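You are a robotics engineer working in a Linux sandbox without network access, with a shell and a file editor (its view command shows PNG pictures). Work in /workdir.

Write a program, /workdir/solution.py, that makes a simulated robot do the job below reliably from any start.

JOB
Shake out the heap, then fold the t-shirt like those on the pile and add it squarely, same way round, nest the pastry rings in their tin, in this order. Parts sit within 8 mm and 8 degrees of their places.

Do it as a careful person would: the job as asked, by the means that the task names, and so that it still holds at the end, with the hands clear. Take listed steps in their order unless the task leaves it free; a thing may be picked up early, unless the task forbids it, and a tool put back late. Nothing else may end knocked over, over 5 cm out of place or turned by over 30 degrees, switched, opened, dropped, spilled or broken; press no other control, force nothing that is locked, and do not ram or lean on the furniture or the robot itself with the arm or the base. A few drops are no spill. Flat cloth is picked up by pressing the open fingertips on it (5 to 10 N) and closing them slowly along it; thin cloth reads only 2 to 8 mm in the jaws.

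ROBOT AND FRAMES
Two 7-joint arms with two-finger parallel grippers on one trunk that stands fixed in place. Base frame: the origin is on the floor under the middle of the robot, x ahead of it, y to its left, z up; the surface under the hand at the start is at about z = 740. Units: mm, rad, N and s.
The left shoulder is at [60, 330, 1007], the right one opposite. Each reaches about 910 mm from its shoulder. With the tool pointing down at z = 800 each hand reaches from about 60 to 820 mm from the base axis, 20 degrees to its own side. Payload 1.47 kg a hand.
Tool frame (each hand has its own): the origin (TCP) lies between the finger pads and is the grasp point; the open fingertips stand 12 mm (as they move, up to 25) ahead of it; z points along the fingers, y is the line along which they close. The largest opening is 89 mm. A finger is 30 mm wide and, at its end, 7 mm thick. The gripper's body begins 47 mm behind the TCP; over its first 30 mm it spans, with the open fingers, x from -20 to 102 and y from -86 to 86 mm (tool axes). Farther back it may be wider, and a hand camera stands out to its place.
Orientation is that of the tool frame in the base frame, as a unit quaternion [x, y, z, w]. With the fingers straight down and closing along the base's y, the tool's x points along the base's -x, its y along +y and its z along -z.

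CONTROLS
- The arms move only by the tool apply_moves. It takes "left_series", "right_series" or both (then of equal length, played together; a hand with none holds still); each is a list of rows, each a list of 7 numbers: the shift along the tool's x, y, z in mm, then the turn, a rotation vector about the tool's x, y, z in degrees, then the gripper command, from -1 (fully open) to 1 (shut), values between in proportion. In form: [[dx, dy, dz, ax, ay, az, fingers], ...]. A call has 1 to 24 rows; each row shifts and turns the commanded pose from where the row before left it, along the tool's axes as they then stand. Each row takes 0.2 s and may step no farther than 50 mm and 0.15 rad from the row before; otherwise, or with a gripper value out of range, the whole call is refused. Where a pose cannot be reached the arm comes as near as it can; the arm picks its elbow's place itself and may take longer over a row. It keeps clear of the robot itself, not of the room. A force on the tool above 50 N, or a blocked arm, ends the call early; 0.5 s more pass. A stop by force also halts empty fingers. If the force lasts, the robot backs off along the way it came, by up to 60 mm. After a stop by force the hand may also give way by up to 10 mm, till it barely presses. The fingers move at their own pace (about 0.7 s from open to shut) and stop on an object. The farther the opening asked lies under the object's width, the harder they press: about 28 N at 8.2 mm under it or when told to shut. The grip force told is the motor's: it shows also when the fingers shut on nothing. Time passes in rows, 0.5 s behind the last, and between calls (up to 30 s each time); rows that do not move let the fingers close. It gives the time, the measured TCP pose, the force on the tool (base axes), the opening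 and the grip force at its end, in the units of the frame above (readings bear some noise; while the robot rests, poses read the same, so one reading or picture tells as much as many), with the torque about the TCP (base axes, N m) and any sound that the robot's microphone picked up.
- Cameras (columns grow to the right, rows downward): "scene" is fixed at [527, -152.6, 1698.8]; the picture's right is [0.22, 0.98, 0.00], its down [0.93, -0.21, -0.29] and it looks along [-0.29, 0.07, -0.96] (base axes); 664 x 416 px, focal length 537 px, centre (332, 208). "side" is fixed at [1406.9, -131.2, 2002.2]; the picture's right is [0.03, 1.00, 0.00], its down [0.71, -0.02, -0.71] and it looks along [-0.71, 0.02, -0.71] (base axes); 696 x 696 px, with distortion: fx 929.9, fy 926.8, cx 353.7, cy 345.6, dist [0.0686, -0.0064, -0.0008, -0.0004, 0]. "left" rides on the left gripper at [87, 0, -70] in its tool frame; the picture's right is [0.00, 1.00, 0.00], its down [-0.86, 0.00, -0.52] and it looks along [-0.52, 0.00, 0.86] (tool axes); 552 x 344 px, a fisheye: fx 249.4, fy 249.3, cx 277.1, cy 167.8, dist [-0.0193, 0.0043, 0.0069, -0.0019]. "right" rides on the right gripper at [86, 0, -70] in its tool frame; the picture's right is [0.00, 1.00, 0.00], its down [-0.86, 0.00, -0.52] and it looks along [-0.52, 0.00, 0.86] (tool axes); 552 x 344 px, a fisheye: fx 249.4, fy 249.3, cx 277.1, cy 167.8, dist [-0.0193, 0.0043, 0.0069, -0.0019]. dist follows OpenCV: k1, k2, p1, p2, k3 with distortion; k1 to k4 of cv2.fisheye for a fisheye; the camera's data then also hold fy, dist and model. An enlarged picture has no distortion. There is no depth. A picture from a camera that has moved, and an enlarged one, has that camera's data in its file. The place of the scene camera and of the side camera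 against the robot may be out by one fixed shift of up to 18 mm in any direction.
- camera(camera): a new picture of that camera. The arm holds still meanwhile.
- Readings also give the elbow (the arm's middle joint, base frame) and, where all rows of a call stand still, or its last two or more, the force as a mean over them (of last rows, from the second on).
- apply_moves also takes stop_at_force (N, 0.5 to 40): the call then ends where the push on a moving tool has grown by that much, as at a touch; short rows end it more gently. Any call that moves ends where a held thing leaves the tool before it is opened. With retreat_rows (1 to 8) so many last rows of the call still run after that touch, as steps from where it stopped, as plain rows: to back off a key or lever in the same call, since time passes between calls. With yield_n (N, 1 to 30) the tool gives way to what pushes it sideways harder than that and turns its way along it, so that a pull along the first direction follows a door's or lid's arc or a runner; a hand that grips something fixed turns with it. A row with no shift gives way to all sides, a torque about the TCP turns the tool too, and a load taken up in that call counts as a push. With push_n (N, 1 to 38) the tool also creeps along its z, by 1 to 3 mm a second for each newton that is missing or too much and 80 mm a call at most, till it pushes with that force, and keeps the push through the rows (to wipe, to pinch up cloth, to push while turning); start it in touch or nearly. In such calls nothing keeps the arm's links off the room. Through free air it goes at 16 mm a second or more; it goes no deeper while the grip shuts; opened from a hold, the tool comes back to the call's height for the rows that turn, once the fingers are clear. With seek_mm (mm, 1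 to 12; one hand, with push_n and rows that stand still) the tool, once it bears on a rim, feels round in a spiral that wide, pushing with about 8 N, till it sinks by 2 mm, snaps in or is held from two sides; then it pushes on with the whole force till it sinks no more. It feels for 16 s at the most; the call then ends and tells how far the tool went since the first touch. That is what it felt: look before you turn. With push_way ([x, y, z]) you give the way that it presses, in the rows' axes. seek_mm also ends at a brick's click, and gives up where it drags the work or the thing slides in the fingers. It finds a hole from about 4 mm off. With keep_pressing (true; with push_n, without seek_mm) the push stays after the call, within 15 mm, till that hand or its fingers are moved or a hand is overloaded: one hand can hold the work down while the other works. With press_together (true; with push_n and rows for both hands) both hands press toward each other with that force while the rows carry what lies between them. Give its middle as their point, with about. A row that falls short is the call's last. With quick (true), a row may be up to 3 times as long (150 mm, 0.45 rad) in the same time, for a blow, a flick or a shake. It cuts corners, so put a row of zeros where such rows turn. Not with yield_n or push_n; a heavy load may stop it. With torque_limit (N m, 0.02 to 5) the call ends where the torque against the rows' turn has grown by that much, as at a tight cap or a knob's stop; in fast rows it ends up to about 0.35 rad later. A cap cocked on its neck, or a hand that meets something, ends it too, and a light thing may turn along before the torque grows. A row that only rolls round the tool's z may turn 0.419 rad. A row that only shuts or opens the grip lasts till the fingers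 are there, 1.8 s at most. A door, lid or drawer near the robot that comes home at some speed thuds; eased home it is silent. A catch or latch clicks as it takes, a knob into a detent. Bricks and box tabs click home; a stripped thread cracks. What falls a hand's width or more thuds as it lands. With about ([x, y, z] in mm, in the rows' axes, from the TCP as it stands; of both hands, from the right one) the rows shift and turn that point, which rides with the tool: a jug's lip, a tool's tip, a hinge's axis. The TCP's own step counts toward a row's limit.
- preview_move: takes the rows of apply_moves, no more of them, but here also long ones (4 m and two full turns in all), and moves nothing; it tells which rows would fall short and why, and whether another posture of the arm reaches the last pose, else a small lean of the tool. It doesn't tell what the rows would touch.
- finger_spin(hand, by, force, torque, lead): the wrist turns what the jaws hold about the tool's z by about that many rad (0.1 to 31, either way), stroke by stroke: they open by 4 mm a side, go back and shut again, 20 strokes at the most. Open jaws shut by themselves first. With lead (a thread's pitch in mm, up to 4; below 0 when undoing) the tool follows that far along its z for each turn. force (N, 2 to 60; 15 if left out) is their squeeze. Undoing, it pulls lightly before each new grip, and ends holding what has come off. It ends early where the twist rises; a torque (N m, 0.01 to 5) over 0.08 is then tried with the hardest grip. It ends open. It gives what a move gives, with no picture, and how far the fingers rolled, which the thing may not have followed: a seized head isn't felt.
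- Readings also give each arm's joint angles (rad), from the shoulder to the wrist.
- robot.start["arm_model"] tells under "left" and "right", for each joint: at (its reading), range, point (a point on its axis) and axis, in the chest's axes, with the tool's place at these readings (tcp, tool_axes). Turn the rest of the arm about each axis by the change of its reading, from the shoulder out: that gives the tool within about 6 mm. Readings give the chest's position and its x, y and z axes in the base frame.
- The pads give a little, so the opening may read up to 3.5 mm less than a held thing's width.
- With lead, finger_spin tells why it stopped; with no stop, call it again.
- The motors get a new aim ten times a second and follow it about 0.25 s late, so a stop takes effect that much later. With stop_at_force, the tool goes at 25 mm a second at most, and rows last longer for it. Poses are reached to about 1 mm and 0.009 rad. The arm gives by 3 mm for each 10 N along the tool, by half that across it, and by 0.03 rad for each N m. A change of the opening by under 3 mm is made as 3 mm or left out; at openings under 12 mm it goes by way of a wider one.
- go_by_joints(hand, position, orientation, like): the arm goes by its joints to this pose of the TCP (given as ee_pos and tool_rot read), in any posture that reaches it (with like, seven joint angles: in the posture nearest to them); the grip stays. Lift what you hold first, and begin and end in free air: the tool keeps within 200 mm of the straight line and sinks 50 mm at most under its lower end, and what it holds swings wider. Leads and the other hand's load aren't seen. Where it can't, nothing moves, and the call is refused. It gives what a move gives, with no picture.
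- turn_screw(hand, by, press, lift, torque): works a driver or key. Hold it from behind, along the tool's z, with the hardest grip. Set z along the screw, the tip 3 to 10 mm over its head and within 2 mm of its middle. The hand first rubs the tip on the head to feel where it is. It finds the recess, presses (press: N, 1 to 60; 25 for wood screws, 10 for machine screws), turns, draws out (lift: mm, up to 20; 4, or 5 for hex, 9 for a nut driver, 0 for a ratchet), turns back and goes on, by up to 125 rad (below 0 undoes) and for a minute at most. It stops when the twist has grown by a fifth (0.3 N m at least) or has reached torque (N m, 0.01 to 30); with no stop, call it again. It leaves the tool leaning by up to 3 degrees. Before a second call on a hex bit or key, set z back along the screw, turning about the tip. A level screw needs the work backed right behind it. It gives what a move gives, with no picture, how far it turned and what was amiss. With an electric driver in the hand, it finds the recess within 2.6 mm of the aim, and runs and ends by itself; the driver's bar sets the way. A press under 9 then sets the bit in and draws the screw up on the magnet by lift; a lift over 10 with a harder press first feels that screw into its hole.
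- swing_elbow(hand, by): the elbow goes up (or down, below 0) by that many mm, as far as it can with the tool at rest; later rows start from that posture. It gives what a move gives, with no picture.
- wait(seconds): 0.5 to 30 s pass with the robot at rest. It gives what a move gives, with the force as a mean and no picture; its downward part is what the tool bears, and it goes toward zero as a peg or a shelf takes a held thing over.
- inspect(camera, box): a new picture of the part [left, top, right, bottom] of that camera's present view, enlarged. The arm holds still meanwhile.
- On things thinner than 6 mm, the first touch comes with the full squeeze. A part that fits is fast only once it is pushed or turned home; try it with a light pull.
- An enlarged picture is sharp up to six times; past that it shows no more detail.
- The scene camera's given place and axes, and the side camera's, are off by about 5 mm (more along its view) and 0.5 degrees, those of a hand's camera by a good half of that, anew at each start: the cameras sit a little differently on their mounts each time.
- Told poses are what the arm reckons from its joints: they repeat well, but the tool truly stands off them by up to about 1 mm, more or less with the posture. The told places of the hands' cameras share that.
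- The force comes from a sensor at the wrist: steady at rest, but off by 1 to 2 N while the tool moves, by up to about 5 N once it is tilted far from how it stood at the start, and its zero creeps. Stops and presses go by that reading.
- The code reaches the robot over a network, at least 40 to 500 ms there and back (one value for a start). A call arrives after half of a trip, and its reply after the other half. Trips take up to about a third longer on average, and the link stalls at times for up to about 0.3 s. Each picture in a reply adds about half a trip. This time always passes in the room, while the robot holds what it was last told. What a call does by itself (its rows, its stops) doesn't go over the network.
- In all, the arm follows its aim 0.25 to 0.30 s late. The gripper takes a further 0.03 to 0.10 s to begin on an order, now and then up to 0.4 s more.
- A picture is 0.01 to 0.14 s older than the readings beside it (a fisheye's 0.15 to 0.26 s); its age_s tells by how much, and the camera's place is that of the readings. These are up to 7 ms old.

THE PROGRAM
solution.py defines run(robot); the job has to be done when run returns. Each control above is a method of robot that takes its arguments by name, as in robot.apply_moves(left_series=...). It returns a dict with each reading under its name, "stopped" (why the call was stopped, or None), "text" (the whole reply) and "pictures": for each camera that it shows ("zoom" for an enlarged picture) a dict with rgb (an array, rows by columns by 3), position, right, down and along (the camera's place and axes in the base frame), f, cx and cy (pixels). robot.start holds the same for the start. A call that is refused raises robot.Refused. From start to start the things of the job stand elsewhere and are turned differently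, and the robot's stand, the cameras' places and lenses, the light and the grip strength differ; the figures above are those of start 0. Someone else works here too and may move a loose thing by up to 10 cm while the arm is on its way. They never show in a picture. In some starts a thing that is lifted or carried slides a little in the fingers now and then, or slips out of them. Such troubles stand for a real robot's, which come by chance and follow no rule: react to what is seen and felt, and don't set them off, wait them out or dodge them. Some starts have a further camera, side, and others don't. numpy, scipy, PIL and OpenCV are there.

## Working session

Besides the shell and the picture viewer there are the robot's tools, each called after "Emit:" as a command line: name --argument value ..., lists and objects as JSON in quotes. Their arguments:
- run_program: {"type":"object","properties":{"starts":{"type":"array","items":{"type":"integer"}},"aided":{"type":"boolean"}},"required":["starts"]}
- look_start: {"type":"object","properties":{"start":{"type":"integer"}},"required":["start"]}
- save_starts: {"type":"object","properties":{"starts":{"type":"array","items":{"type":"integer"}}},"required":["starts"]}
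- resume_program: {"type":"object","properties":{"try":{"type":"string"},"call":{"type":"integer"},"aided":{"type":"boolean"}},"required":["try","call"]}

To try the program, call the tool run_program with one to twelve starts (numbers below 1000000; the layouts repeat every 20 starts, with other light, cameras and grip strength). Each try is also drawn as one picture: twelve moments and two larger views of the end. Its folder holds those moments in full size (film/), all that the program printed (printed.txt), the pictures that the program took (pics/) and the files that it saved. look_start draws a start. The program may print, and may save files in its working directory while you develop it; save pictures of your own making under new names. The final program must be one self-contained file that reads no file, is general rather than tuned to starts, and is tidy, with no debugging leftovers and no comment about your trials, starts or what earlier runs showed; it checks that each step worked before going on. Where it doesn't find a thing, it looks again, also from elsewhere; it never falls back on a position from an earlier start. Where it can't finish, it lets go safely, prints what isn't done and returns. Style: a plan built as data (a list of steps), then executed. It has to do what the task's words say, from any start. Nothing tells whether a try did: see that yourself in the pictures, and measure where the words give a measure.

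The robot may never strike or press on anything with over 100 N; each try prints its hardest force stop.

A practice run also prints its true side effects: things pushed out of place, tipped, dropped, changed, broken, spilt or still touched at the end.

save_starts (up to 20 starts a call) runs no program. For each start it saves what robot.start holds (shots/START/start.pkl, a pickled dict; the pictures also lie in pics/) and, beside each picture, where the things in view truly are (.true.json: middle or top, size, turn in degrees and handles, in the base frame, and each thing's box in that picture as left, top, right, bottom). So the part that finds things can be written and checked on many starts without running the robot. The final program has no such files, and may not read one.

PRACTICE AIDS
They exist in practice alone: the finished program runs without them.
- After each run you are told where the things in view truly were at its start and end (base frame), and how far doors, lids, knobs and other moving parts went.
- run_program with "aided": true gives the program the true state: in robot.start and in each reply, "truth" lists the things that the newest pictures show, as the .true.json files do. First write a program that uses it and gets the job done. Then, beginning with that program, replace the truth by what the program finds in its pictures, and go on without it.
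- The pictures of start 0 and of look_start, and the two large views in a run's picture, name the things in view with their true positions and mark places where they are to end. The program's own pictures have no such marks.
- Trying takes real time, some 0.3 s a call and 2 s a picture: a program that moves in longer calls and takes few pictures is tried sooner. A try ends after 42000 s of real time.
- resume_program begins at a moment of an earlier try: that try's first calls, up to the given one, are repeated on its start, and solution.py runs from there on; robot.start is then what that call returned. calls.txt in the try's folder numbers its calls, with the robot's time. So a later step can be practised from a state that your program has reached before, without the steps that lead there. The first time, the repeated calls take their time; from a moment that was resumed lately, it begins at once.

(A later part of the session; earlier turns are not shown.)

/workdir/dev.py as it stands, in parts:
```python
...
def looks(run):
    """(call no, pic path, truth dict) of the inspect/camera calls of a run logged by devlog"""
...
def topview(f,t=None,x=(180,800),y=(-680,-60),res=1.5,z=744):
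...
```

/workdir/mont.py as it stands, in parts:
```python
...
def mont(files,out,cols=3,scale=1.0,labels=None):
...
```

```bash
cd /workdir; cat exp007.py; cat devlog.py; cat dev.py
```

```text
import sys, traceback; sys.path.insert(0, '/workdir')
from core import *
from devlog import *
FAST, BRISK = 125., 80.
L, R = 'left', 'right'
class Fail(Exception): pass
class Job:
    def __init__(s, robot, S):
        s.spy = Spy(robot); s.a = Arms(s.spy); s.S = S
        s.side = 'side' if 'side' in robot.start['pictures'] else 'scene'
        s.W, s.F, s.along, s.scoop = {0: (40, 7, 0, 55), 1: (40, 7, 1, 10), 2: (52, 7, 0, 55), 3: (30, 9, 0, 35), 4: (52, 9, 1, 10), 5: (40, 6, 0, 35), 6: (40, 9, 1, 55)}[S % 7]
        t = s.spy.truth['folded pink t-shirt top']; s.pile = np.array(t['centre'][:2]); s.pile_dir = t['yaw'] + 90
    def T(s): return s.spy.truth['pink t-shirt']
    def C(s): return np.array(s.T()['own_corners'])[:, :2]
    def snap(s): s.a.call('camera', camera=s.side)
    def look(s, hand=R, xy=(470, -370), h=560, spin=0., z=744, pre=()):
        s.a.move(*pre, {hand: viewpoint(xy, h, spin)}, step=FAST)
        s.pic = s.a.call('inspect', camera=hand, box=[147, 3, 407, 263])['pictures']['zoom']
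        p = Plan(s.pic, z); d = p.xy - s.pile; u = unit(s.pile_dir)
        pile = (abs(d @ u) < 140) & (abs(d @ [-u[1], u[0]]) < 112)
        f = p.patches(p.pink & ~pile)
        s.plan = p; s.mask = f[0] if f else p.pink
        s.pts = p.xy[s.mask]
        return s.pts
    def near(s, xy):
        d = np.linalg.norm(s.C() - np.asarray(xy)[:2], axis=1); k = int(np.argmin(d)); return k, d[k]
    def held(s, hand):
        c = np.array(s.T()['own_corners']); d = np.linalg.norm(c - s.a.place(hand), axis=1); k = int(np.argmin(d)); return k, round(float(d[k]))
    def holds(s, hand): return s.a.opening(hand) > .7
    def pinch(s, grips, W=None, z=0):
        W = W or s.W; over, down = {}, {}
        for h, (xy, closing, *pref) in grips.items():
            spin = wrap(closing + 90, pref[0] if pref else outward(h, xy), 180)
            need = least_lean(h, at(xy, 765)); c = unit(spin) @ unit(outward(h, xy))
            lean = np.clip(need / c * 1.05, -35, 35) if need else 0.
            tcp = at(xy, TABLE + z + 9 + 15 * abs(np.sin(np.radians(lean)))) - TIP * tool_frame(spin, lean * unit(spin)).apply(UP)
            over[h] = to(tcp + 60 * UP, spin, lean * unit(spin), W); down[h] = to(tcp)
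            log('pinch', h, np.array(xy), 'spin', spin, 'lean', float(lean), 'W', W)
        s.a.move(over, {**down, 'step': 35}, step=FAST)
        p = {h: s.a.pose[h][:3].copy() for h in grips}
        legs = [{**{h: to() for h in grips}, 'rows': 5}]
        for i, g in enumerate([*np.arange(W - 6, 11, -6.), 0, 0, 0]):
            legs.append({h: to(p[h] + at(unit(s.a.pose[h][3]), 0) * .3 * (1 - i % 2), gap=g) for h in grips})
        s.a.move(*legs, push_n=s.F)
        log('pinched', {h: s.a.opening(h) for h in grips})
        return all(s.holds(h) for h in grips)
    def pinch_try(s, grips, inward, **k):
        for n in range(3):
            if s.pinch(grips, **k): return
            grips = {h: (g[0] + 10 * inward[h], *g[1:]) for h, g in grips.items() if not s.holds(h)}
            s.snap(); k['W'] = 60
            s.a.move({h: to(s.a.place(h) + 30 * UP, gap=60) for h in grips})
        raise Fail('pinch')
    def tip(s, hand, origin):
        d = np.linalg.norm(s.pts - origin, axis=1); t = s.pts[np.argmax(d)]
        inward = s.pts[np.linalg.norm(s.pts - t, axis=1) < 50].mean(0) - t; inward /= length(inward)
        log('tip', t, 'dist', d.max(), 'truth', s.near(t))
        s.corner(hand, t, inward)
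    def corner(s, hand, t, inward):
        if s.along: s.pinch_try({hand: (t + (s.W / 2 + 8) * inward, bearing(inward))}, {hand: inward})
        else: s.pinch_try({hand: (t + 25 * inward, bearing(inward) + 90)}, {hand: inward})
    def release(s, hands):
        return [{**{h: to(s.a.pose[h][:3] + UP * .5, gap=40) for h in hands}, 'rows': 3}, {**{h: to(s.a.pose[h][:3] + UP * 70) for h in hands}, 'step': 35}]
    def go(s, *legs, **k):
        if not s.a.move(*legs, **k): s.snap(); raise Fail('stopped')
    def shake(s, goals, way):
        return [{**{h: to(p + k * np.array(way, float)) for h, p in goals.items()}, 'step': 140} for k in (1, -1, 1, -1, 0)]
    def stretch(s, most):
        a = s.a; pl, pr = a.place(L), a.place(R); d = length(pl - pr); u = (pl - pr) / d
        if most > d + 2: a.move({L: to(pl + u * (most - d) / 2), R: to(pr - u * (most - d) / 2)}, step=6, stop_at_force=4)
        e = length(a.place(L) - a.place(R)); log('stretch', d, '->', e, 'open', a.opening(L), a.opening(R)); return e
    def raise_both(s, d, z, spins=(None, None), yc=-365):
        a = s.a; pl, pr = a.place(L), a.place(R); zz = max(pl[2], pr[2], 880)
        if abs(pl[2] - pr[2]) > 60: first = {L: to(pl), R: to(at(pr, pl[2]))}
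        else: first = {L: to(at(pl, zz)), R: to(at(pr, zz))}
        s.go(first, {L: to([450, yc + d / 2, z], spins[0], (0, 0)), R: to([450, yc - d / 2, z], spins[1], (0, 0))}, step=BRISK)
    def lay_both(s, start, end):
        a = s.a
        s.go(*s.shake({h: a.pose[h][:3] for h in HANDS}, (45, 0, 0)), {h: to(p) for h, p in zip(HANDS, start)}, {L: to(), 'rows': 2}, step=60)
        s.snap()
        s.go({h: to(p) for h, p in zip(HANDS, end)})
    def unfold(s):
        a = s.a
        a.take_posture(R, viewpoint((470, -370), 560, 0.)); a.take_posture(L, viewpoint((370, 20), 460, -45.))
        c = s.look(z=790).mean(0); log('heap', c, s.T()['centre'])
        s.go({R: to(at(c, 900), 0, (0, 0))}, {R: to(at(c, 833)), 'step': 35}, {R: to(at(c, 832), gap=0)}, {R: to(at(c, 830)), 'rows': 4}, step=FAST)
        top = np.array([420, -290, 1150.]); end = np.array([480, -520, 775.])
        s.go({R: to(at(c, 980))}, {R: to(top)}, *s.shake({R: top}, (0, 0, 50)), {R: to([330, -170, 1080]), 'step': 45}, {R: to(), 'rows': 2}, step=BRISK)
        s.snap()
        s.go({R: to(end)})
        s.look(pre=s.release([R]))
        a.move({R: to([330, -520, 1100])}, step=FAST)
        s.tip(L, end[:2])
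        p = a.place(L); top = np.array([480, -290, 1320.])
        s.go({L: to(at(p, 900))}, {L: to(top, -55, (0, 0))}, *s.shake({L: top}, (0, 0, 45)), {L: to([540, -350, 1270]), 'step': 40}, {L: to(), 'rows': 2}, step=BRISK)
        s.snap()
        s.go({L: to([260, -150, 950])})
        s.look(xy=(490, -390)); log('left holds', s.held(L))
        s.tip(R, np.array([260, -150.]))
        for n in range(4):
            d = min(length(a.place(L) - a.place(R)), 420)
            s.raise_both(d, 1180, (-55, 0))
            d = min(s.stretch(d + 90) - 15, 450)
            s.snap(); kl, kr = s.held(L), s.held(R); log('HOLD', kl, kr)
            tee = kl[0] > 1 and kr[0] > 1
            if tee: s.lay_both(([650, -365 + d / 2, 1120], [650, -365 - d / 2, 1120]), ([235, -170, 772], [235, -555, 772]))
            else: s.lay_both(([660, -375 + d / 2, 1120], [610, -375 - d / 2, 1120]), ([290, -155, 775], [235, -565, 772]))
            if tee: break
            s.look(pre=s.release([R]))
            k = 5 - kl[0] if kl[0] > 1 else 3 - kl[0]
            if kl[0] < 2: raise Fail('left holds a hem')
            c = s.C()[k]; near = s.pts[np.linalg.norm(s.pts - c, axis=1) < 60]; inward = near.mean(0) - c; inward /= length(inward)
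            near = s.pts[np.linalg.norm(s.pts - c, axis=1) < 35]; t = near[np.argmin(near @ inward)]
            inward = s.pts[np.linalg.norm(s.pts - t, axis=1) < 50].mean(0) - t; inward /= length(inward)
            log('sleeve', k, c, t); s.corner(R, t, inward)
        else: raise Fail('no T')
        s.look(pre=s.release(HANDS) + [{L: to([300, -50, 1000]), R: to([300, -480, 1000])}])
        for n in range(2):
            c = s.C()[:2]; kl = int(np.argmax(c[:, 1])); v = c[kl] - c[1 - kl]; v /= length(v); u = np.array([v[1], -v[0]])
            grips, inward = {}, {}
            for h, k, sg in ((L, kl, 1), (R, 1 - kl, -1)):
                near = s.pts[np.linalg.norm(s.pts - c[k], axis=1) < 55]; t = near[np.argmax(near @ (u + sg * v))]
                grips[h] = (t - (s.W / 2 + 8) * u - 21 * sg * v, bearing(u), -80); inward[h] = -u
                log('hem', h, k, c[k], t)
            s.pinch_try(grips, inward)
            d = length(a.place(L) - a.place(R)) - 10
            s.raise_both(d, 1220, (-90, -90)); d = s.stretch(d + 70) - 5
            yl, yr = -362 + d / 2, -362 - d / 2
            s.toward = kl == 1
            if s.toward: s.lay_both(([720, yl, 1170], [720, yr, 1170]), ([250, yl, 770], [250, yr, 770]))
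            else: s.lay_both(([220, yl, 1170], [220, yr, 1170]), ([675, yl, 779], [675, yr, 779]))
            s.look(pre=s.release(HANDS) + [{L: to([330, 0, 1050], -50), R: to([450, -450, 1000])}])
            log('FLAT', 'toward' if s.toward else 'away', s.T()['lies_open']); return
    def frame(s):
        c = s.C(); n = np.array(s.T()['neck'][:2]); m = c[:2].mean(0); u = (n - m) / length(n - m); v = np.array([-u[1], u[0]])
        q = (s.pts - m) @ np.array([u, v]).T; band = q[abs(q[:, 1]) < 70, 0]
        s.o = m + u * band.min(); s.u, s.v = u, v; s.len = band.max() - band.min(); log('frame', s.o, bearing(u), 'len', s.len)
    def local(s): return (s.pts - s.o) @ np.array([s.u, s.v]).T
    def world(s, u, v): return s.o + u * s.u + v * s.v
    def arc(s, p0, p1, rise, z1):
        n = max(5, int(length(p1 - p0) / 22)); legs = []
        for t in np.linspace(0, np.pi, n + 1)[1:]:
            legs.append({R: to(at(p0 + (p1 - p0) * (1 - np.cos(t)) / 2, 768 + (z1 - 768) * t / np.pi + rise * np.sin(t)))})
        s.go(*legs)
    def fold_in(s, t, sg, line, inset_u=0):
        g = np.array([t[0] + inset_u, t[1] - sg * (s.W / 2 + 8)]); p0 = s.world(*g)
        s.pinch_try({R: (p0, bearing(s.v))}, {R: -sg * s.v})
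        rho = abs(g[1]) - line; p1 = s.world(g[0], sg * (line - rho + 4))
        s.arc(p0, p1, .6 * rho, 778)
        s.look(pre=s.release([R]))
    def fold(s):
        s.frame()
        for sg in (1, -1):
            q = s.local(); q = q[q[:, 0] > 200]; t = q[np.argmax(sg * q[:, 1])]; log('sleeve fold', sg, t)
            if sg * t[1] > 125: s.fold_in(t, sg, 90)
            q = s.local(); q = q[q[:, 0] < 120]; t = q[np.argmax(sg * q[:, 1] - q[:, 0])]; log('hem fold', sg, t)
            if sg * t[1] > 110: s.fold_in(t, sg, 76, 22)
        for n in range(3):
            q = s.local(); t = q[np.argmax(abs(q[:, 1]))]; log('widest', t)
            if abs(t[1]) < 120: break
            s.fold_in(t, np.sign(t[1]), 80)
        q = s.local(); band = q[abs(q[:, 1]) < 40, 0]; top = q[abs(q[:, 1]) < 80, 0].max(); u0 = band.min() + s.W / 2 + 8
        p0 = s.world(u0, 0); s.pinch_try({R: (p0, bearing(s.u))}, {R: s.u}, z=5)
        s.arc(p0, s.world(top - 28 - s.W / 2 - 8, 0), 130, 785)
        s.look(pre=s.release([R]), xy=s.world(320, 0), h=420, z=750); s.snap()
    def carry(s):
        a = s.a; q = s.local(); mid = (np.percentile(q[:, 1], 3) + np.percentile(q[:, 1], 97)) / 2
        edge = q[abs(q[:, 1] - mid) < 30, 0].min(); log('packet', q.min(0), q.max(0), 'edge', edge, mid)
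        d = s.u; E = s.world(edge, mid); spin = wrap(bearing(d) - 90); tilt = s.scoop
        sn, cs = np.sin(np.radians(tilt)), np.cos(np.radians(tilt))
        def low(tipxy, g, z=TABLE, sn=sn, cs=cs, d=d):
            return at(tipxy + d * (g / 2 * cs - TIP * sn), z + TIP * cs + (g / 2 + 7) * sn)
        if tilt == 10:
            g = 56; p = low(E - 2 * d, g, TABLE + 14)
            s.go({R: to(p + 60 * UP, spin, tilt * d, g)}, {R: to(p), 'step': 35}, step=FAST)
            legs = [{R: to(), 'rows': 6}] + [{R: to(p + at(s.v, 0) * .3 * (1 - i % 2), gap=w)} for i, w in enumerate([*np.arange(g - 6, 11, -6.), 0, 0, 0])]
            a.move(*legs, push_n=8); bite = 20
        else:
            g = 44 if tilt == 55 else 36; p = low(E - 14 * d, g, TABLE + 8)
            s.go({R: to(p + 60 * UP, spin, tilt * d, g)}, {R: to(p), 'step': 35}, step=FAST)
            a.move({R: to(p - 14 * UP)}, step=3, stop_at_force=3); z = a.place(R)[2] - (p[2] - 748) + .5; log('touch', z); z = min(z, 744)
            s.go({R: to(low(E - 14 * d, g, z))}, {R: to(low(E + 28 * d, g, z))}); s.snap(); a.call('camera', camera=R)
            s.go({R: to(low(E + 30 * d, 10, z + 1), gap=10), 'rows': 4}, {R: to(low(E + 30 * d, 10, z + 2), gap=0), 'rows': 3}); bite = 24
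        log('packet grip', a.opening(R))
        if not s.holds(R): s.snap(); raise Fail('packet grip')
        p = a.place(R); D = unit(s.pile_dir); final = s.pile_dir + 90
        s.go({R: to(at(p[:2] + 50 * d, 880), lean=25 * d)}, {R: to(at(p[:2] + 130 * d, 1060), lean=(0, 0))}); s.snap()
        far = s.pile + 135 * D
        s.go({R: to(at(s.pile * .5 + p[:2] * .5 + 60 * D, 1060), final), 'rows': 14}, {R: to(at(far, 1040), lean=25 * D)}, {R: to(), 'rows': 3}, step=40); s.snap()
        s5 = np.sqrt(.5); Ef = s.pile - (114.5 - bite) * D
        s.go({R: to(at(far - 10 * D, 1000)), 'step': 25}, {R: to(low(Ef, 8, 786, s5, s5, D), lean=45 * D)}, step=35); s.snap()
        s.go({R: to(low(Ef, 30, 784, s5, s5, D), gap=30), 'rows': 3}, {R: to(low(Ef - 45 * D, 30, 784, s5, s5, D))}, {R: to(low(Ef - 60 * D, 30, 880, s5, s5, D))}, step=25)
        s.look(xy=s.pile, h=400, spin=outward(R, s.pile), z=790); s.snap()
def run(robot):
    j = Job(robot, start_number())
    try: j.unfold(); j.fold(); j.carry(); print('done')
    except Exception as e: log(traceback.format_exc()); print('error', repr(e)[:40])
"""development only: a robot wrapper that logs calls and keeps the truth"""
import time, os, json, pickle, numpy as np
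_L = None
def log(*a):
    global _L
    if _L is None: _L = open('log.txt', 'w')
    print(*[np.round(x, 1).tolist() if isinstance(x, (np.ndarray, np.floating, float)) else x for x in a], file=_L, flush=True)
class Spy:
    def __init__(s, robot):
        s.r = robot; s.start = robot.start; s.Refused = robot.Refused; s.n = 0; s.truth = {}; s.t = 0; s.keep(robot.start)
    def keep(s, r):
        for t in r.get('truth') or []:
            k = t['name']
            if k.startswith('folded'): k += ' top' if t['centre'][2] > 760 else ' low'
            s.truth[k] = t
    def __getattr__(s, name):
        f = getattr(s.r, name)
        def g(**k):
            t0 = time.time(); s.n += 1
            r = f(**k); s.keep(r); s.t = r.get('time', s.t)
            opts = {a: b for a, b in k.items() if not a.endswith('series') and a not in ('orientation', 'like', 'position')}
            log('#%d %s %.0fs t=%s' % (s.n, name, time.time() - t0, s.t), opts, 'STOP ' + str(r['stopped']) if r['stopped'] else '')
            for h in ('left', 'right'):
                if h + '_series' in k or k.get('hand') == h:
                    log('    ', h, len(k.get(h + '_series', [])), r[h + '_ee_pos'], 'F', r[h + '_wrist_force'], 'open', r[h + '_opening'], 'q', np.array(r[h + '_joint angles']))
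            if 'short' in r.get('text', '') or r['stopped']: log('     text:', r['text'][:260].replace('\n', ' | '))
            if name in ('camera', 'inspect'):
                t = s.truth.get('pink t-shirt')
                if t and r.get('truth'): log('     truth', json.dumps({a: b for a, b in t.items() if a not in ('name', 'box')}).replace('.0,', ',').replace('.0]', ']'))
            return r
        return g
def start_number(): return int(os.getcwd().split('start')[-1])
import json, pickle, numpy as np, cv2
from PIL import Image
def loadpic(path):
    path=path.replace('.png','')
    d=json.load(open(path+'.json'))
    for k in ('position','right','down','along','dist'):
        if k in d: d[k]=np.array(d[k],float)
    d['rgb']=np.array(Image.open(path+'.png').convert('RGB'))
    return d
def start(s): return pickle.load(open(f'/workdir/shots/{s}/start.pkl','rb'))
def truth(s):
    T={}
    for c in ['scene','side','left','right']:
        for t in json.load(open(f'/workdir/shots/{s}/pics/000_{c}.true.json'))['things']:
            T[(t['name'],tuple(t['centre']))]=t
    return list(T.values())
def project(pic,P):
    d=np.asarray(P,float)-pic['position']
    x,y,z=d@pic['right'],d@pic['down'],d@pic['along']
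    k=pic.get('dist')
    if pic.get('model')=='fisheye':
        r=np.hypot(x,y)+1e-9; t=np.arctan2(r,z)
        s=t*(1+k[0]*t**2+k[1]*t**4+k[2]*t**6+k[3]*t**8)/r
        u,v=x*s,y*s
    else:
        z=np.maximum(z,1e-3); u,v=x/z,y/z
        if k is not None:
            r2=u*u+v*v; s=1+k[0]*r2+k[1]*r2**2+k[4]*r2**3
            u,v=u*s+2*k[2]*u*v+k[3]*(r2+2*u*u), v*s+k[2]*(r2+2*v*v)+2*k[3]*u*v
    return np.stack([pic['f']*u+pic['cx'],pic.get('fy',pic['f'])*v+pic['cy']],-1)
def ortho(pic,z=740,x=(150,950),y=(-850,250),res=1.0,grid=True):
    X,Y=np.meshgrid(np.arange(x[1],x[0],-res),np.arange(y[1],y[0],-res),indexing='ij')
    uv=project(pic,np.stack([X,Y,np.full_like(X,z)],-1)).astype(np.float32)
    im=cv2.remap(pic['rgb'],uv[...,0],uv[...,1],cv2.INTER_LINEAR)
    if grid:
        for gx in range(int(np.ceil(x[0]/100))*100,x[1],100):
            r=int((x[1]-gx)/res); im[r:r+1,::4]=(255,255,0); cv2.putText(im,str(gx),(2,r-2),0,.4,(255,255,0))
        for gy in range(int(np.ceil(y[0]/100))*100,y[1],100):
            c=int((y[1]-gy)/res); im[::4,c:c+1]=(255,255,0); cv2.putText(im,str(gy),(c+2,12),0,.4,(255,255,0))
    return im
import re, glob, ast
def shots(run):
    """list of (pic path, truth corners, neck) for camera calls of a run (log.txt)"""
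    L=open(f'/workdir/runs/{run}/log.txt').read().split('\n'); out=[]
    files=[f for f in sorted(glob.glob(f'/workdir/runs/{run}/pics/*.png')) if not f.split('/')[-1].startswith('000')]
    k=0
    for i,l in enumerate(L):
        m=re.match(r'#(\d+) (camera|inspect)',l)
        if m:
            t=re.match(r'\s+truth (\[\[.*\]\]) neck (\[.*?\])',L[i+1]) if i+1<len(L) else None
            if k<len(files): out.append((files[k],np.array(ast.literal_eval(t[1])) if t else None,np.array(ast.literal_eval(t[2])) if t else None,int(m[1])))
            k+=1
    return out
def marked(f,c,n,flip=True,crop=None):
    p=loadpic(f); im=p['rgb'].copy()
    if c is not None:
        uv=project(p,np.vstack([c,n]))
        for (u,v),col in zip(uv,[(0,255,0),(0,255,255),(255,255,0),(255,128,0),(255,255,255)]):
            cv2.circle(im,(int(u),int(v)),3,col,-1)
    if crop: im=im[:,crop[0]:crop[1]]
    if flip and p['down'][2]>0.6: im=im[::-1,::-1]
    return np.ascontiguousarray(im)
def looks(run):
    """(call no, pic path, truth dict) of the inspect/camera calls of a run logged by devlog"""
    L=open(f'/workdir/runs/{run}/log.txt').read().split('\n'); out=[]
    files=[f for f in sorted(glob.glob(f'/workdir/runs/{run}/pics/*.png')) if not f.split('/')[-1].startswith('000')]
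    k=0
    for i,l in enumerate(L):
        m=re.match(r'#(\d+) (camera|inspect)',l)
        if m:
            t=re.match(r'\s+truth (\{.*\})',L[i+1]) if i+1<len(L) else None
            if k<len(files): out.append((int(m[1]),files[k],json.loads(re.sub(r"open\": 0(\d)",r"open\": 0.0\1",t[1]).replace("\\","")) if t else None))
            k+=1
    return out
def topview(f,t=None,x=(180,800),y=(-680,-60),res=1.5,z=744):
    im=ortho(loadpic(f),z=z,x=x,y=y,res=res,grid=False)
    for gx in range(200,x[1],100):
        for gy in range(-700,y[1],100):
            if gx>x[0] and gy>y[0]: cv2.drawMarker(im,(int((y[1]-gy)/res),int((x[1]-gx)/res)),(255,255,0),0,4)
    if t:
        for p,col in zip(t['own_corners']+[t['neck']],[(0,255,0),(0,255,255),(255,255,0),(255,128,0),(255,255,255)]): cv2.circle(im,(int((y[1]-p[1])/res),int((x[1]-p[0])/res)),3,col,-1)
    return im
```

```bash
cd /workdir; cat mont.py; cat fake.py; cat kin.py | head -60; ls runs; ls viz | head -80; cat > /tmp/v1.py <<'E'
import sys; sys.path.insert(0,'/workdir')
from dev import *
from PIL import Image
for run in sys.argv[1:]:
    L=[l for l in looks(run) if 'zoom' in l[1]]
    print(run,[(l[0],l[1].split('/')[-1]) for l in L])
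E
python3 /tmp/v1.py 007_start0 007_start1 007_start2 007_start3 007_start4 007_start5 007_start6
```

```text
import sys,glob,os
from PIL import Image, ImageDraw
def mont(files,out,cols=3,scale=1.0,labels=None):
    ims=[Image.open(f).convert('RGB') if isinstance(f,str) else Image.fromarray(f) for f in files]
    ims=[i.resize((int(i.width*scale),int(i.height*scale)),Image.LANCZOS) for i in ims]
    w=max(i.width for i in ims);h=max(i.height for i in ims)
    rows=(len(ims)+cols-1)//cols
    M=Image.new('RGB',(w*cols,h*rows))
    for k,i in enumerate(ims):
        d=ImageDraw.Draw(i)
        t=labels[k] if labels else (files[k][-40:] if isinstance(files[k],str) else str(k))
        d.rectangle([0,0,6*len(t)+4,12],fill=(0,0,0)); d.text((2,0),t,fill=(255,255,0))
        M.paste(i,((k%cols)*w,(k//cols)*h))
    M.save(out)
if __name__=='__main__':
    mont(sys.argv[4:],sys.argv[1],int(sys.argv[2]),float(sys.argv[3]))
"""offline stand-in for the robot: checks row limits and reach only"""
import numpy as np, glob
from scipy.spatial.transform import Rotation as Rot
from dev import start, truth, loadpic
from kin import ik, fk
class Fake:
    class Refused(Exception): pass
    def __init__(s,S,pic=None):
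        s.start=start(S); s.start['truth']=truth(S); s.d=dict(s.start); s.d.pop('truth'); s.d.pop('pictures'); s.d.update(stopped=None,text=''); s.t=0; s.n=0
        s.q={h:np.array(s.d[h+'_joint angles']) for h in ('left','right')}; s.pic=pic
    def apply_moves(s,left_series=None,right_series=None,quick=False,**k):
        m=3 if quick else 1; n=0; s.n+=1
        if left_series and right_series: assert len(left_series)==len(right_series)
        for h,rows in (('left',left_series),('right',right_series)):
            if not rows: continue
            assert 1<=len(rows)<=24; n=len(rows)
            p=np.array(s.d[h+'_ee_pos']);R=Rot.from_quat(s.d[h+'_tool_rot']); worst=0; j7=0
            for r in rows:
                assert np.linalg.norm(r[:3])<=50*m and np.radians(np.linalg.norm(r[3:6]))<=.15*m and abs(r[6])<=1
                p=p+R.apply(r[:3]);R=R*Rot.from_rotvec(np.radians(r[3:6]))
                q0=s.q[h].copy(); q0[3]=max(q0[3],.6)
                s.q[h],e=ik(h,p,R,q0,w=1); j7=max(j7,abs(s.q[h][6]),abs(s.q[h][4]))
                if e>worst: worst=e; at=(p.round(),s.q[h].round(2))
            if worst>2 or j7>2.8: print('  call',s.n,'reach',h,round(worst),round(j7,2),at)
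            s.d[h+'_ee_pos']=p.round(1).tolist();s.d[h+'_tool_rot']=R.as_quat().tolist();s.d[h+'_joint angles']=s.q[h].tolist()
            s.d[h+'_opening']=max(3.,(1-rows[-1][6])*44.35)
        s.t+=n*.2+.8; s.d['time']=round(s.t,1); return dict(s.d)
    def go_by_joints(s,hand,position,orientation,like):
        s.n+=1; s.q[hand],e=ik(hand,np.array(position),Rot.from_quat(orientation),np.array(like))
        if e>2: print('  reach joints',hand,e)
        s.d[hand+'_ee_pos']=position;s.d[hand+'_tool_rot']=orientation;s.d[hand+'_joint angles']=s.q[hand].tolist(); return dict(s.d)
    def wait(s,seconds): s.n+=1; s.t+=seconds; return dict(s.d)
    def camera(s,camera):
        s.n+=1; s.t+=.5; return {'stopped':None,'text':'','pictures':{camera:s.start['pictures'].get(camera)}}
    def inspect(s,camera,box):
        s.n+=1; s.t+=.5; r={'stopped':None,'text':'','pictures':{}}
        r['pictures']['zoom']=s.pic(s,r); return r
import numpy as np, pickle
from scipy.spatial.transform import Rotation as Rot
from scipy.optimize import least_squares
M=pickle.load(open('/workdir/shots/0/start.pkl','rb'))['arm_model']
CH=np.array([0,0,1007.])
def fk(h,q,pts=False):
    m=M[h]; R=np.eye(3); t=np.zeros(3); P=[]
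    for a,p,d in zip(m['axis'],m['point'],np.array(q)-m['at']):
        a=np.array(a);a=a/np.linalg.norm(a);p=np.array(p)
        P.append(R@p+t+CH)
        Ri=Rot.from_rotvec(a*d).as_matrix()
        t=R@(p-Ri@p)+t; R=R@Ri
    T=R@np.array(m['tool_axes']).T
    p=R@np.array(m['tcp'])+t+CH
    return (p,T,np.array(P)) if pts else (p,T)
NOM=np.array([0,0,0,1.5,0,1,0.])
def ik(h,p,R,q0=None,w=3):
    rg=np.array(M[h]['range']); R=R.as_matrix()
    if q0 is None:
        s=1 if h=='left' else -1
        q0=NOM.copy(); q0[0]=-s*np.arctan2(p[1]-330*s,p[0]-60)
    q0=np.clip(q0,rg[:,0]+.01,rg[:,1]-.01)
    def f(q):
        a,T=fk(h,q)
        return np.r_[a-p,300*Rot.from_matrix(T@R.T).as_rotvec(),w*q[2],w*.1*(q-q0)]
    r=least_squares(f,q0,bounds=(rg[:,0],rg[:,1]))
    return r.x,np.linalg.norm(r.fun[:6])
002_start0
003_start0
003_start1
003_start10
003_start11
003_start2
003_start3
003_start4
003_start5
003_start6
003_start7
003_start8
003_start9
004_start0
004_start1
004_start12
004_start2
004_start3
004_start4
004_start5
005_start1
006_start2
007_start0
007_start1
007_start2
007_start3
007_start4
007_start5
007_start6
a.png
b.png
scene.png
side_a.png
side_b.png
side_c.png
007_start0 [(4, '005_zoom.png'), (10, '013_zoom.png'), (18, '025_zoom.png'), (28, '038_zoom.png'), (38, '052_zoom.png'), (47, '064_zoom.png'), (52, '071_zoom.png'), (57, '078_zoom.png'), (74, '098_zoom.png')]
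007_start1 [(4, '005_zoom.png'), (10, '013_zoom.png'), (18, '023_zoom.png'), (28, '036_zoom.png'), (38, '050_zoom.png'), (47, '062_zoom.png'), (52, '068_zoom.png'), (57, '075_zoom.png'), (62, '081_zoom.png'), (67, '087_zoom.png'), (72, '093_zoom.png'), (85, '108_zoom.png')]
007_start2 [(4, '005_zoom.png'), (10, '013_zoom.png'), (18, '023_zoom.png'), (28, '037_zoom.png'), (37, '050_zoom.png'), (42, '056_zoom.png'), (47, '063_zoom.png'), (52, '069_zoom.png'), (57, '076_zoom.png'), (73, '094_zoom.png')]
007_start3 [(4, '005_zoom.png'), (10, '013_zoom.png'), (18, '023_zoom.png'), (28, '036_zoom.png'), (37, '049_zoom.png'), (42, '057_zoom.png'), (47, '063_zoom.png'), (52, '070_zoom.png'), (57, '076_zoom.png'), (62, '082_zoom.png'), (67, '089_zoom.png'), (84, '108_zoom.png')]
007_start4 [(4, '005_zoom.png'), (10, '013_zoom.png'), (18, '024_zoom.png'), (28, '037_zoom.png')]
007_start5 [(4, '005_zoom.png'), (10, '013_zoom.png'), (18, '023_zoom.png'), (28, '036_zoom.png'), (38, '049_zoom.png'), (47, '061_zoom.png'), (52, '067_zoom.png'), (57, '074_zoom.png'), (62, '081_zoom.png'), (67, '087_zoom.png'), (72, '093_zoom.png'), (88, '111_zoom.png')]
007_start6 [(4, '005_zoom.png'), (10, '013_zoom.png'), (18, '023_zoom.png'), (28, '036_zoom.png'), (38, '049_zoom.png'), (47, '061_zoom.png'), (52, '068_zoom.png'), (57, '075_zoom.png'), (73, '093_zoom.png')]
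```

View /workdir/start0/pics/000_side.png

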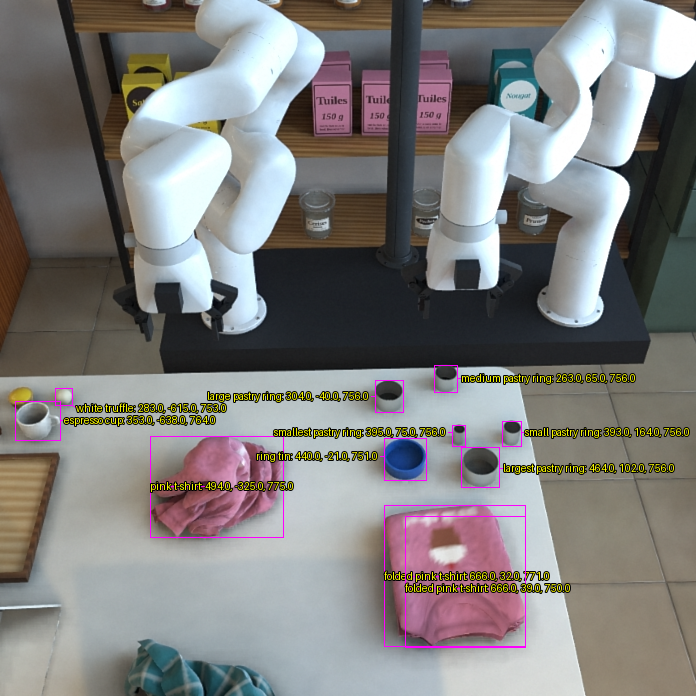

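```bash
cd /workdir; cat > /tmp/v2.py <<'E'
import sys; sys.path.insert(0,'/workdir')
from dev import *
from mont import mont
out=sys.argv[1]; cols=int(sys.argv[2]); res=float(sys.argv[3]); ims=[];lab=[]
for a in sys.argv[4:]:
    run,calls=a.split(':')
    L=[l for l in looks(run) if 'zoom' in l[1]]
    for l in L:
        if calls=='all' or str(l[0]) in calls.split(','):
            ims.append(topview(l[1],l[2],res=res)); lab.append(f'{run} #{l[0]}')
mont(ims,out,cols,1,lab)
E
python3 /tmp/v2.py viz/a.png 5 1.7 007_start1:10,18,28,38,47 007_start3:10,18,28,37,42 007_start5:10,18,28,38,47 007_start6:10,18,28,38,47
```

```text
(no output)
```

View /workdir/viz/a.png

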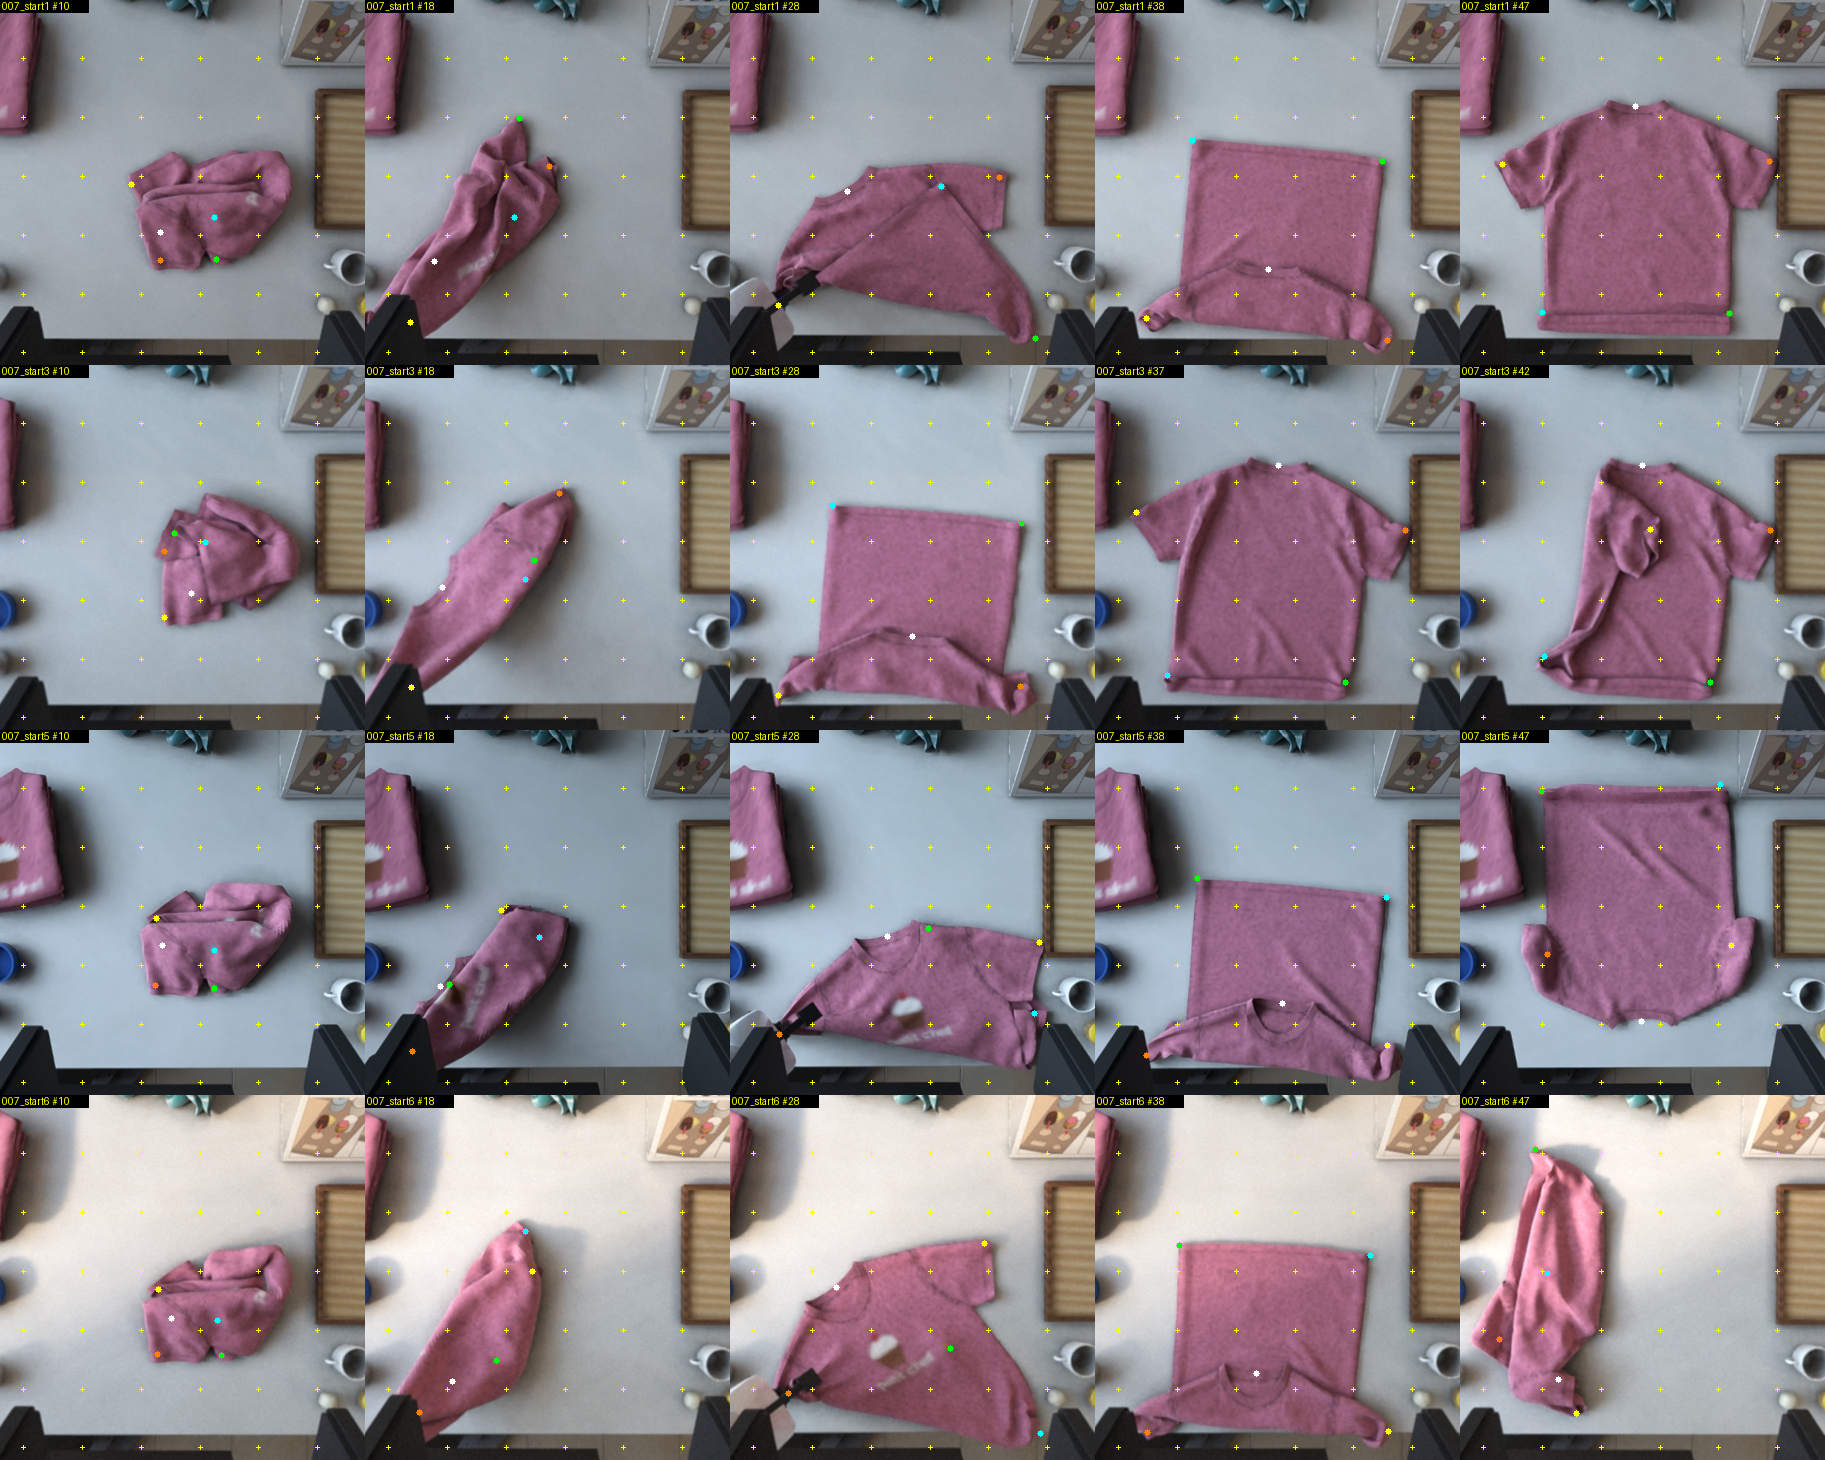

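```bash
cd /workdir; python3 /tmp/v2.py viz/a.png 5 1.7 007_start1:52,57,62,67,72 007_start3:47,52,57,62,67 007_start5:52,57,62,67,72 007_start2:37,42,47,52,57; python3 - <<'E'
import sys; sys.path.insert(0,'/workdir')
from mont import mont
from dev import *
import glob
fs=sorted(glob.glob('/workdir/runs/007_start5/pics/*.png'))
print([f.split('/')[-1] for f in fs[-22:]])
E
```

```text
['023_zoom.png', '029_side.png', '032_side.png', '036_zoom.png', '042_side.png', '045_side.png', '049_zoom.png', '057_side.png', '061_zoom.png', '067_zoom.png', '074_zoom.png', '081_zoom.png', '087_zoom.png', '093_zoom.png', '094_side.png', '099_side.png', '100_right.png', '103_side.png', '106_side.png', '108_side.png', '111_zoom.png', '112_side.png']
```

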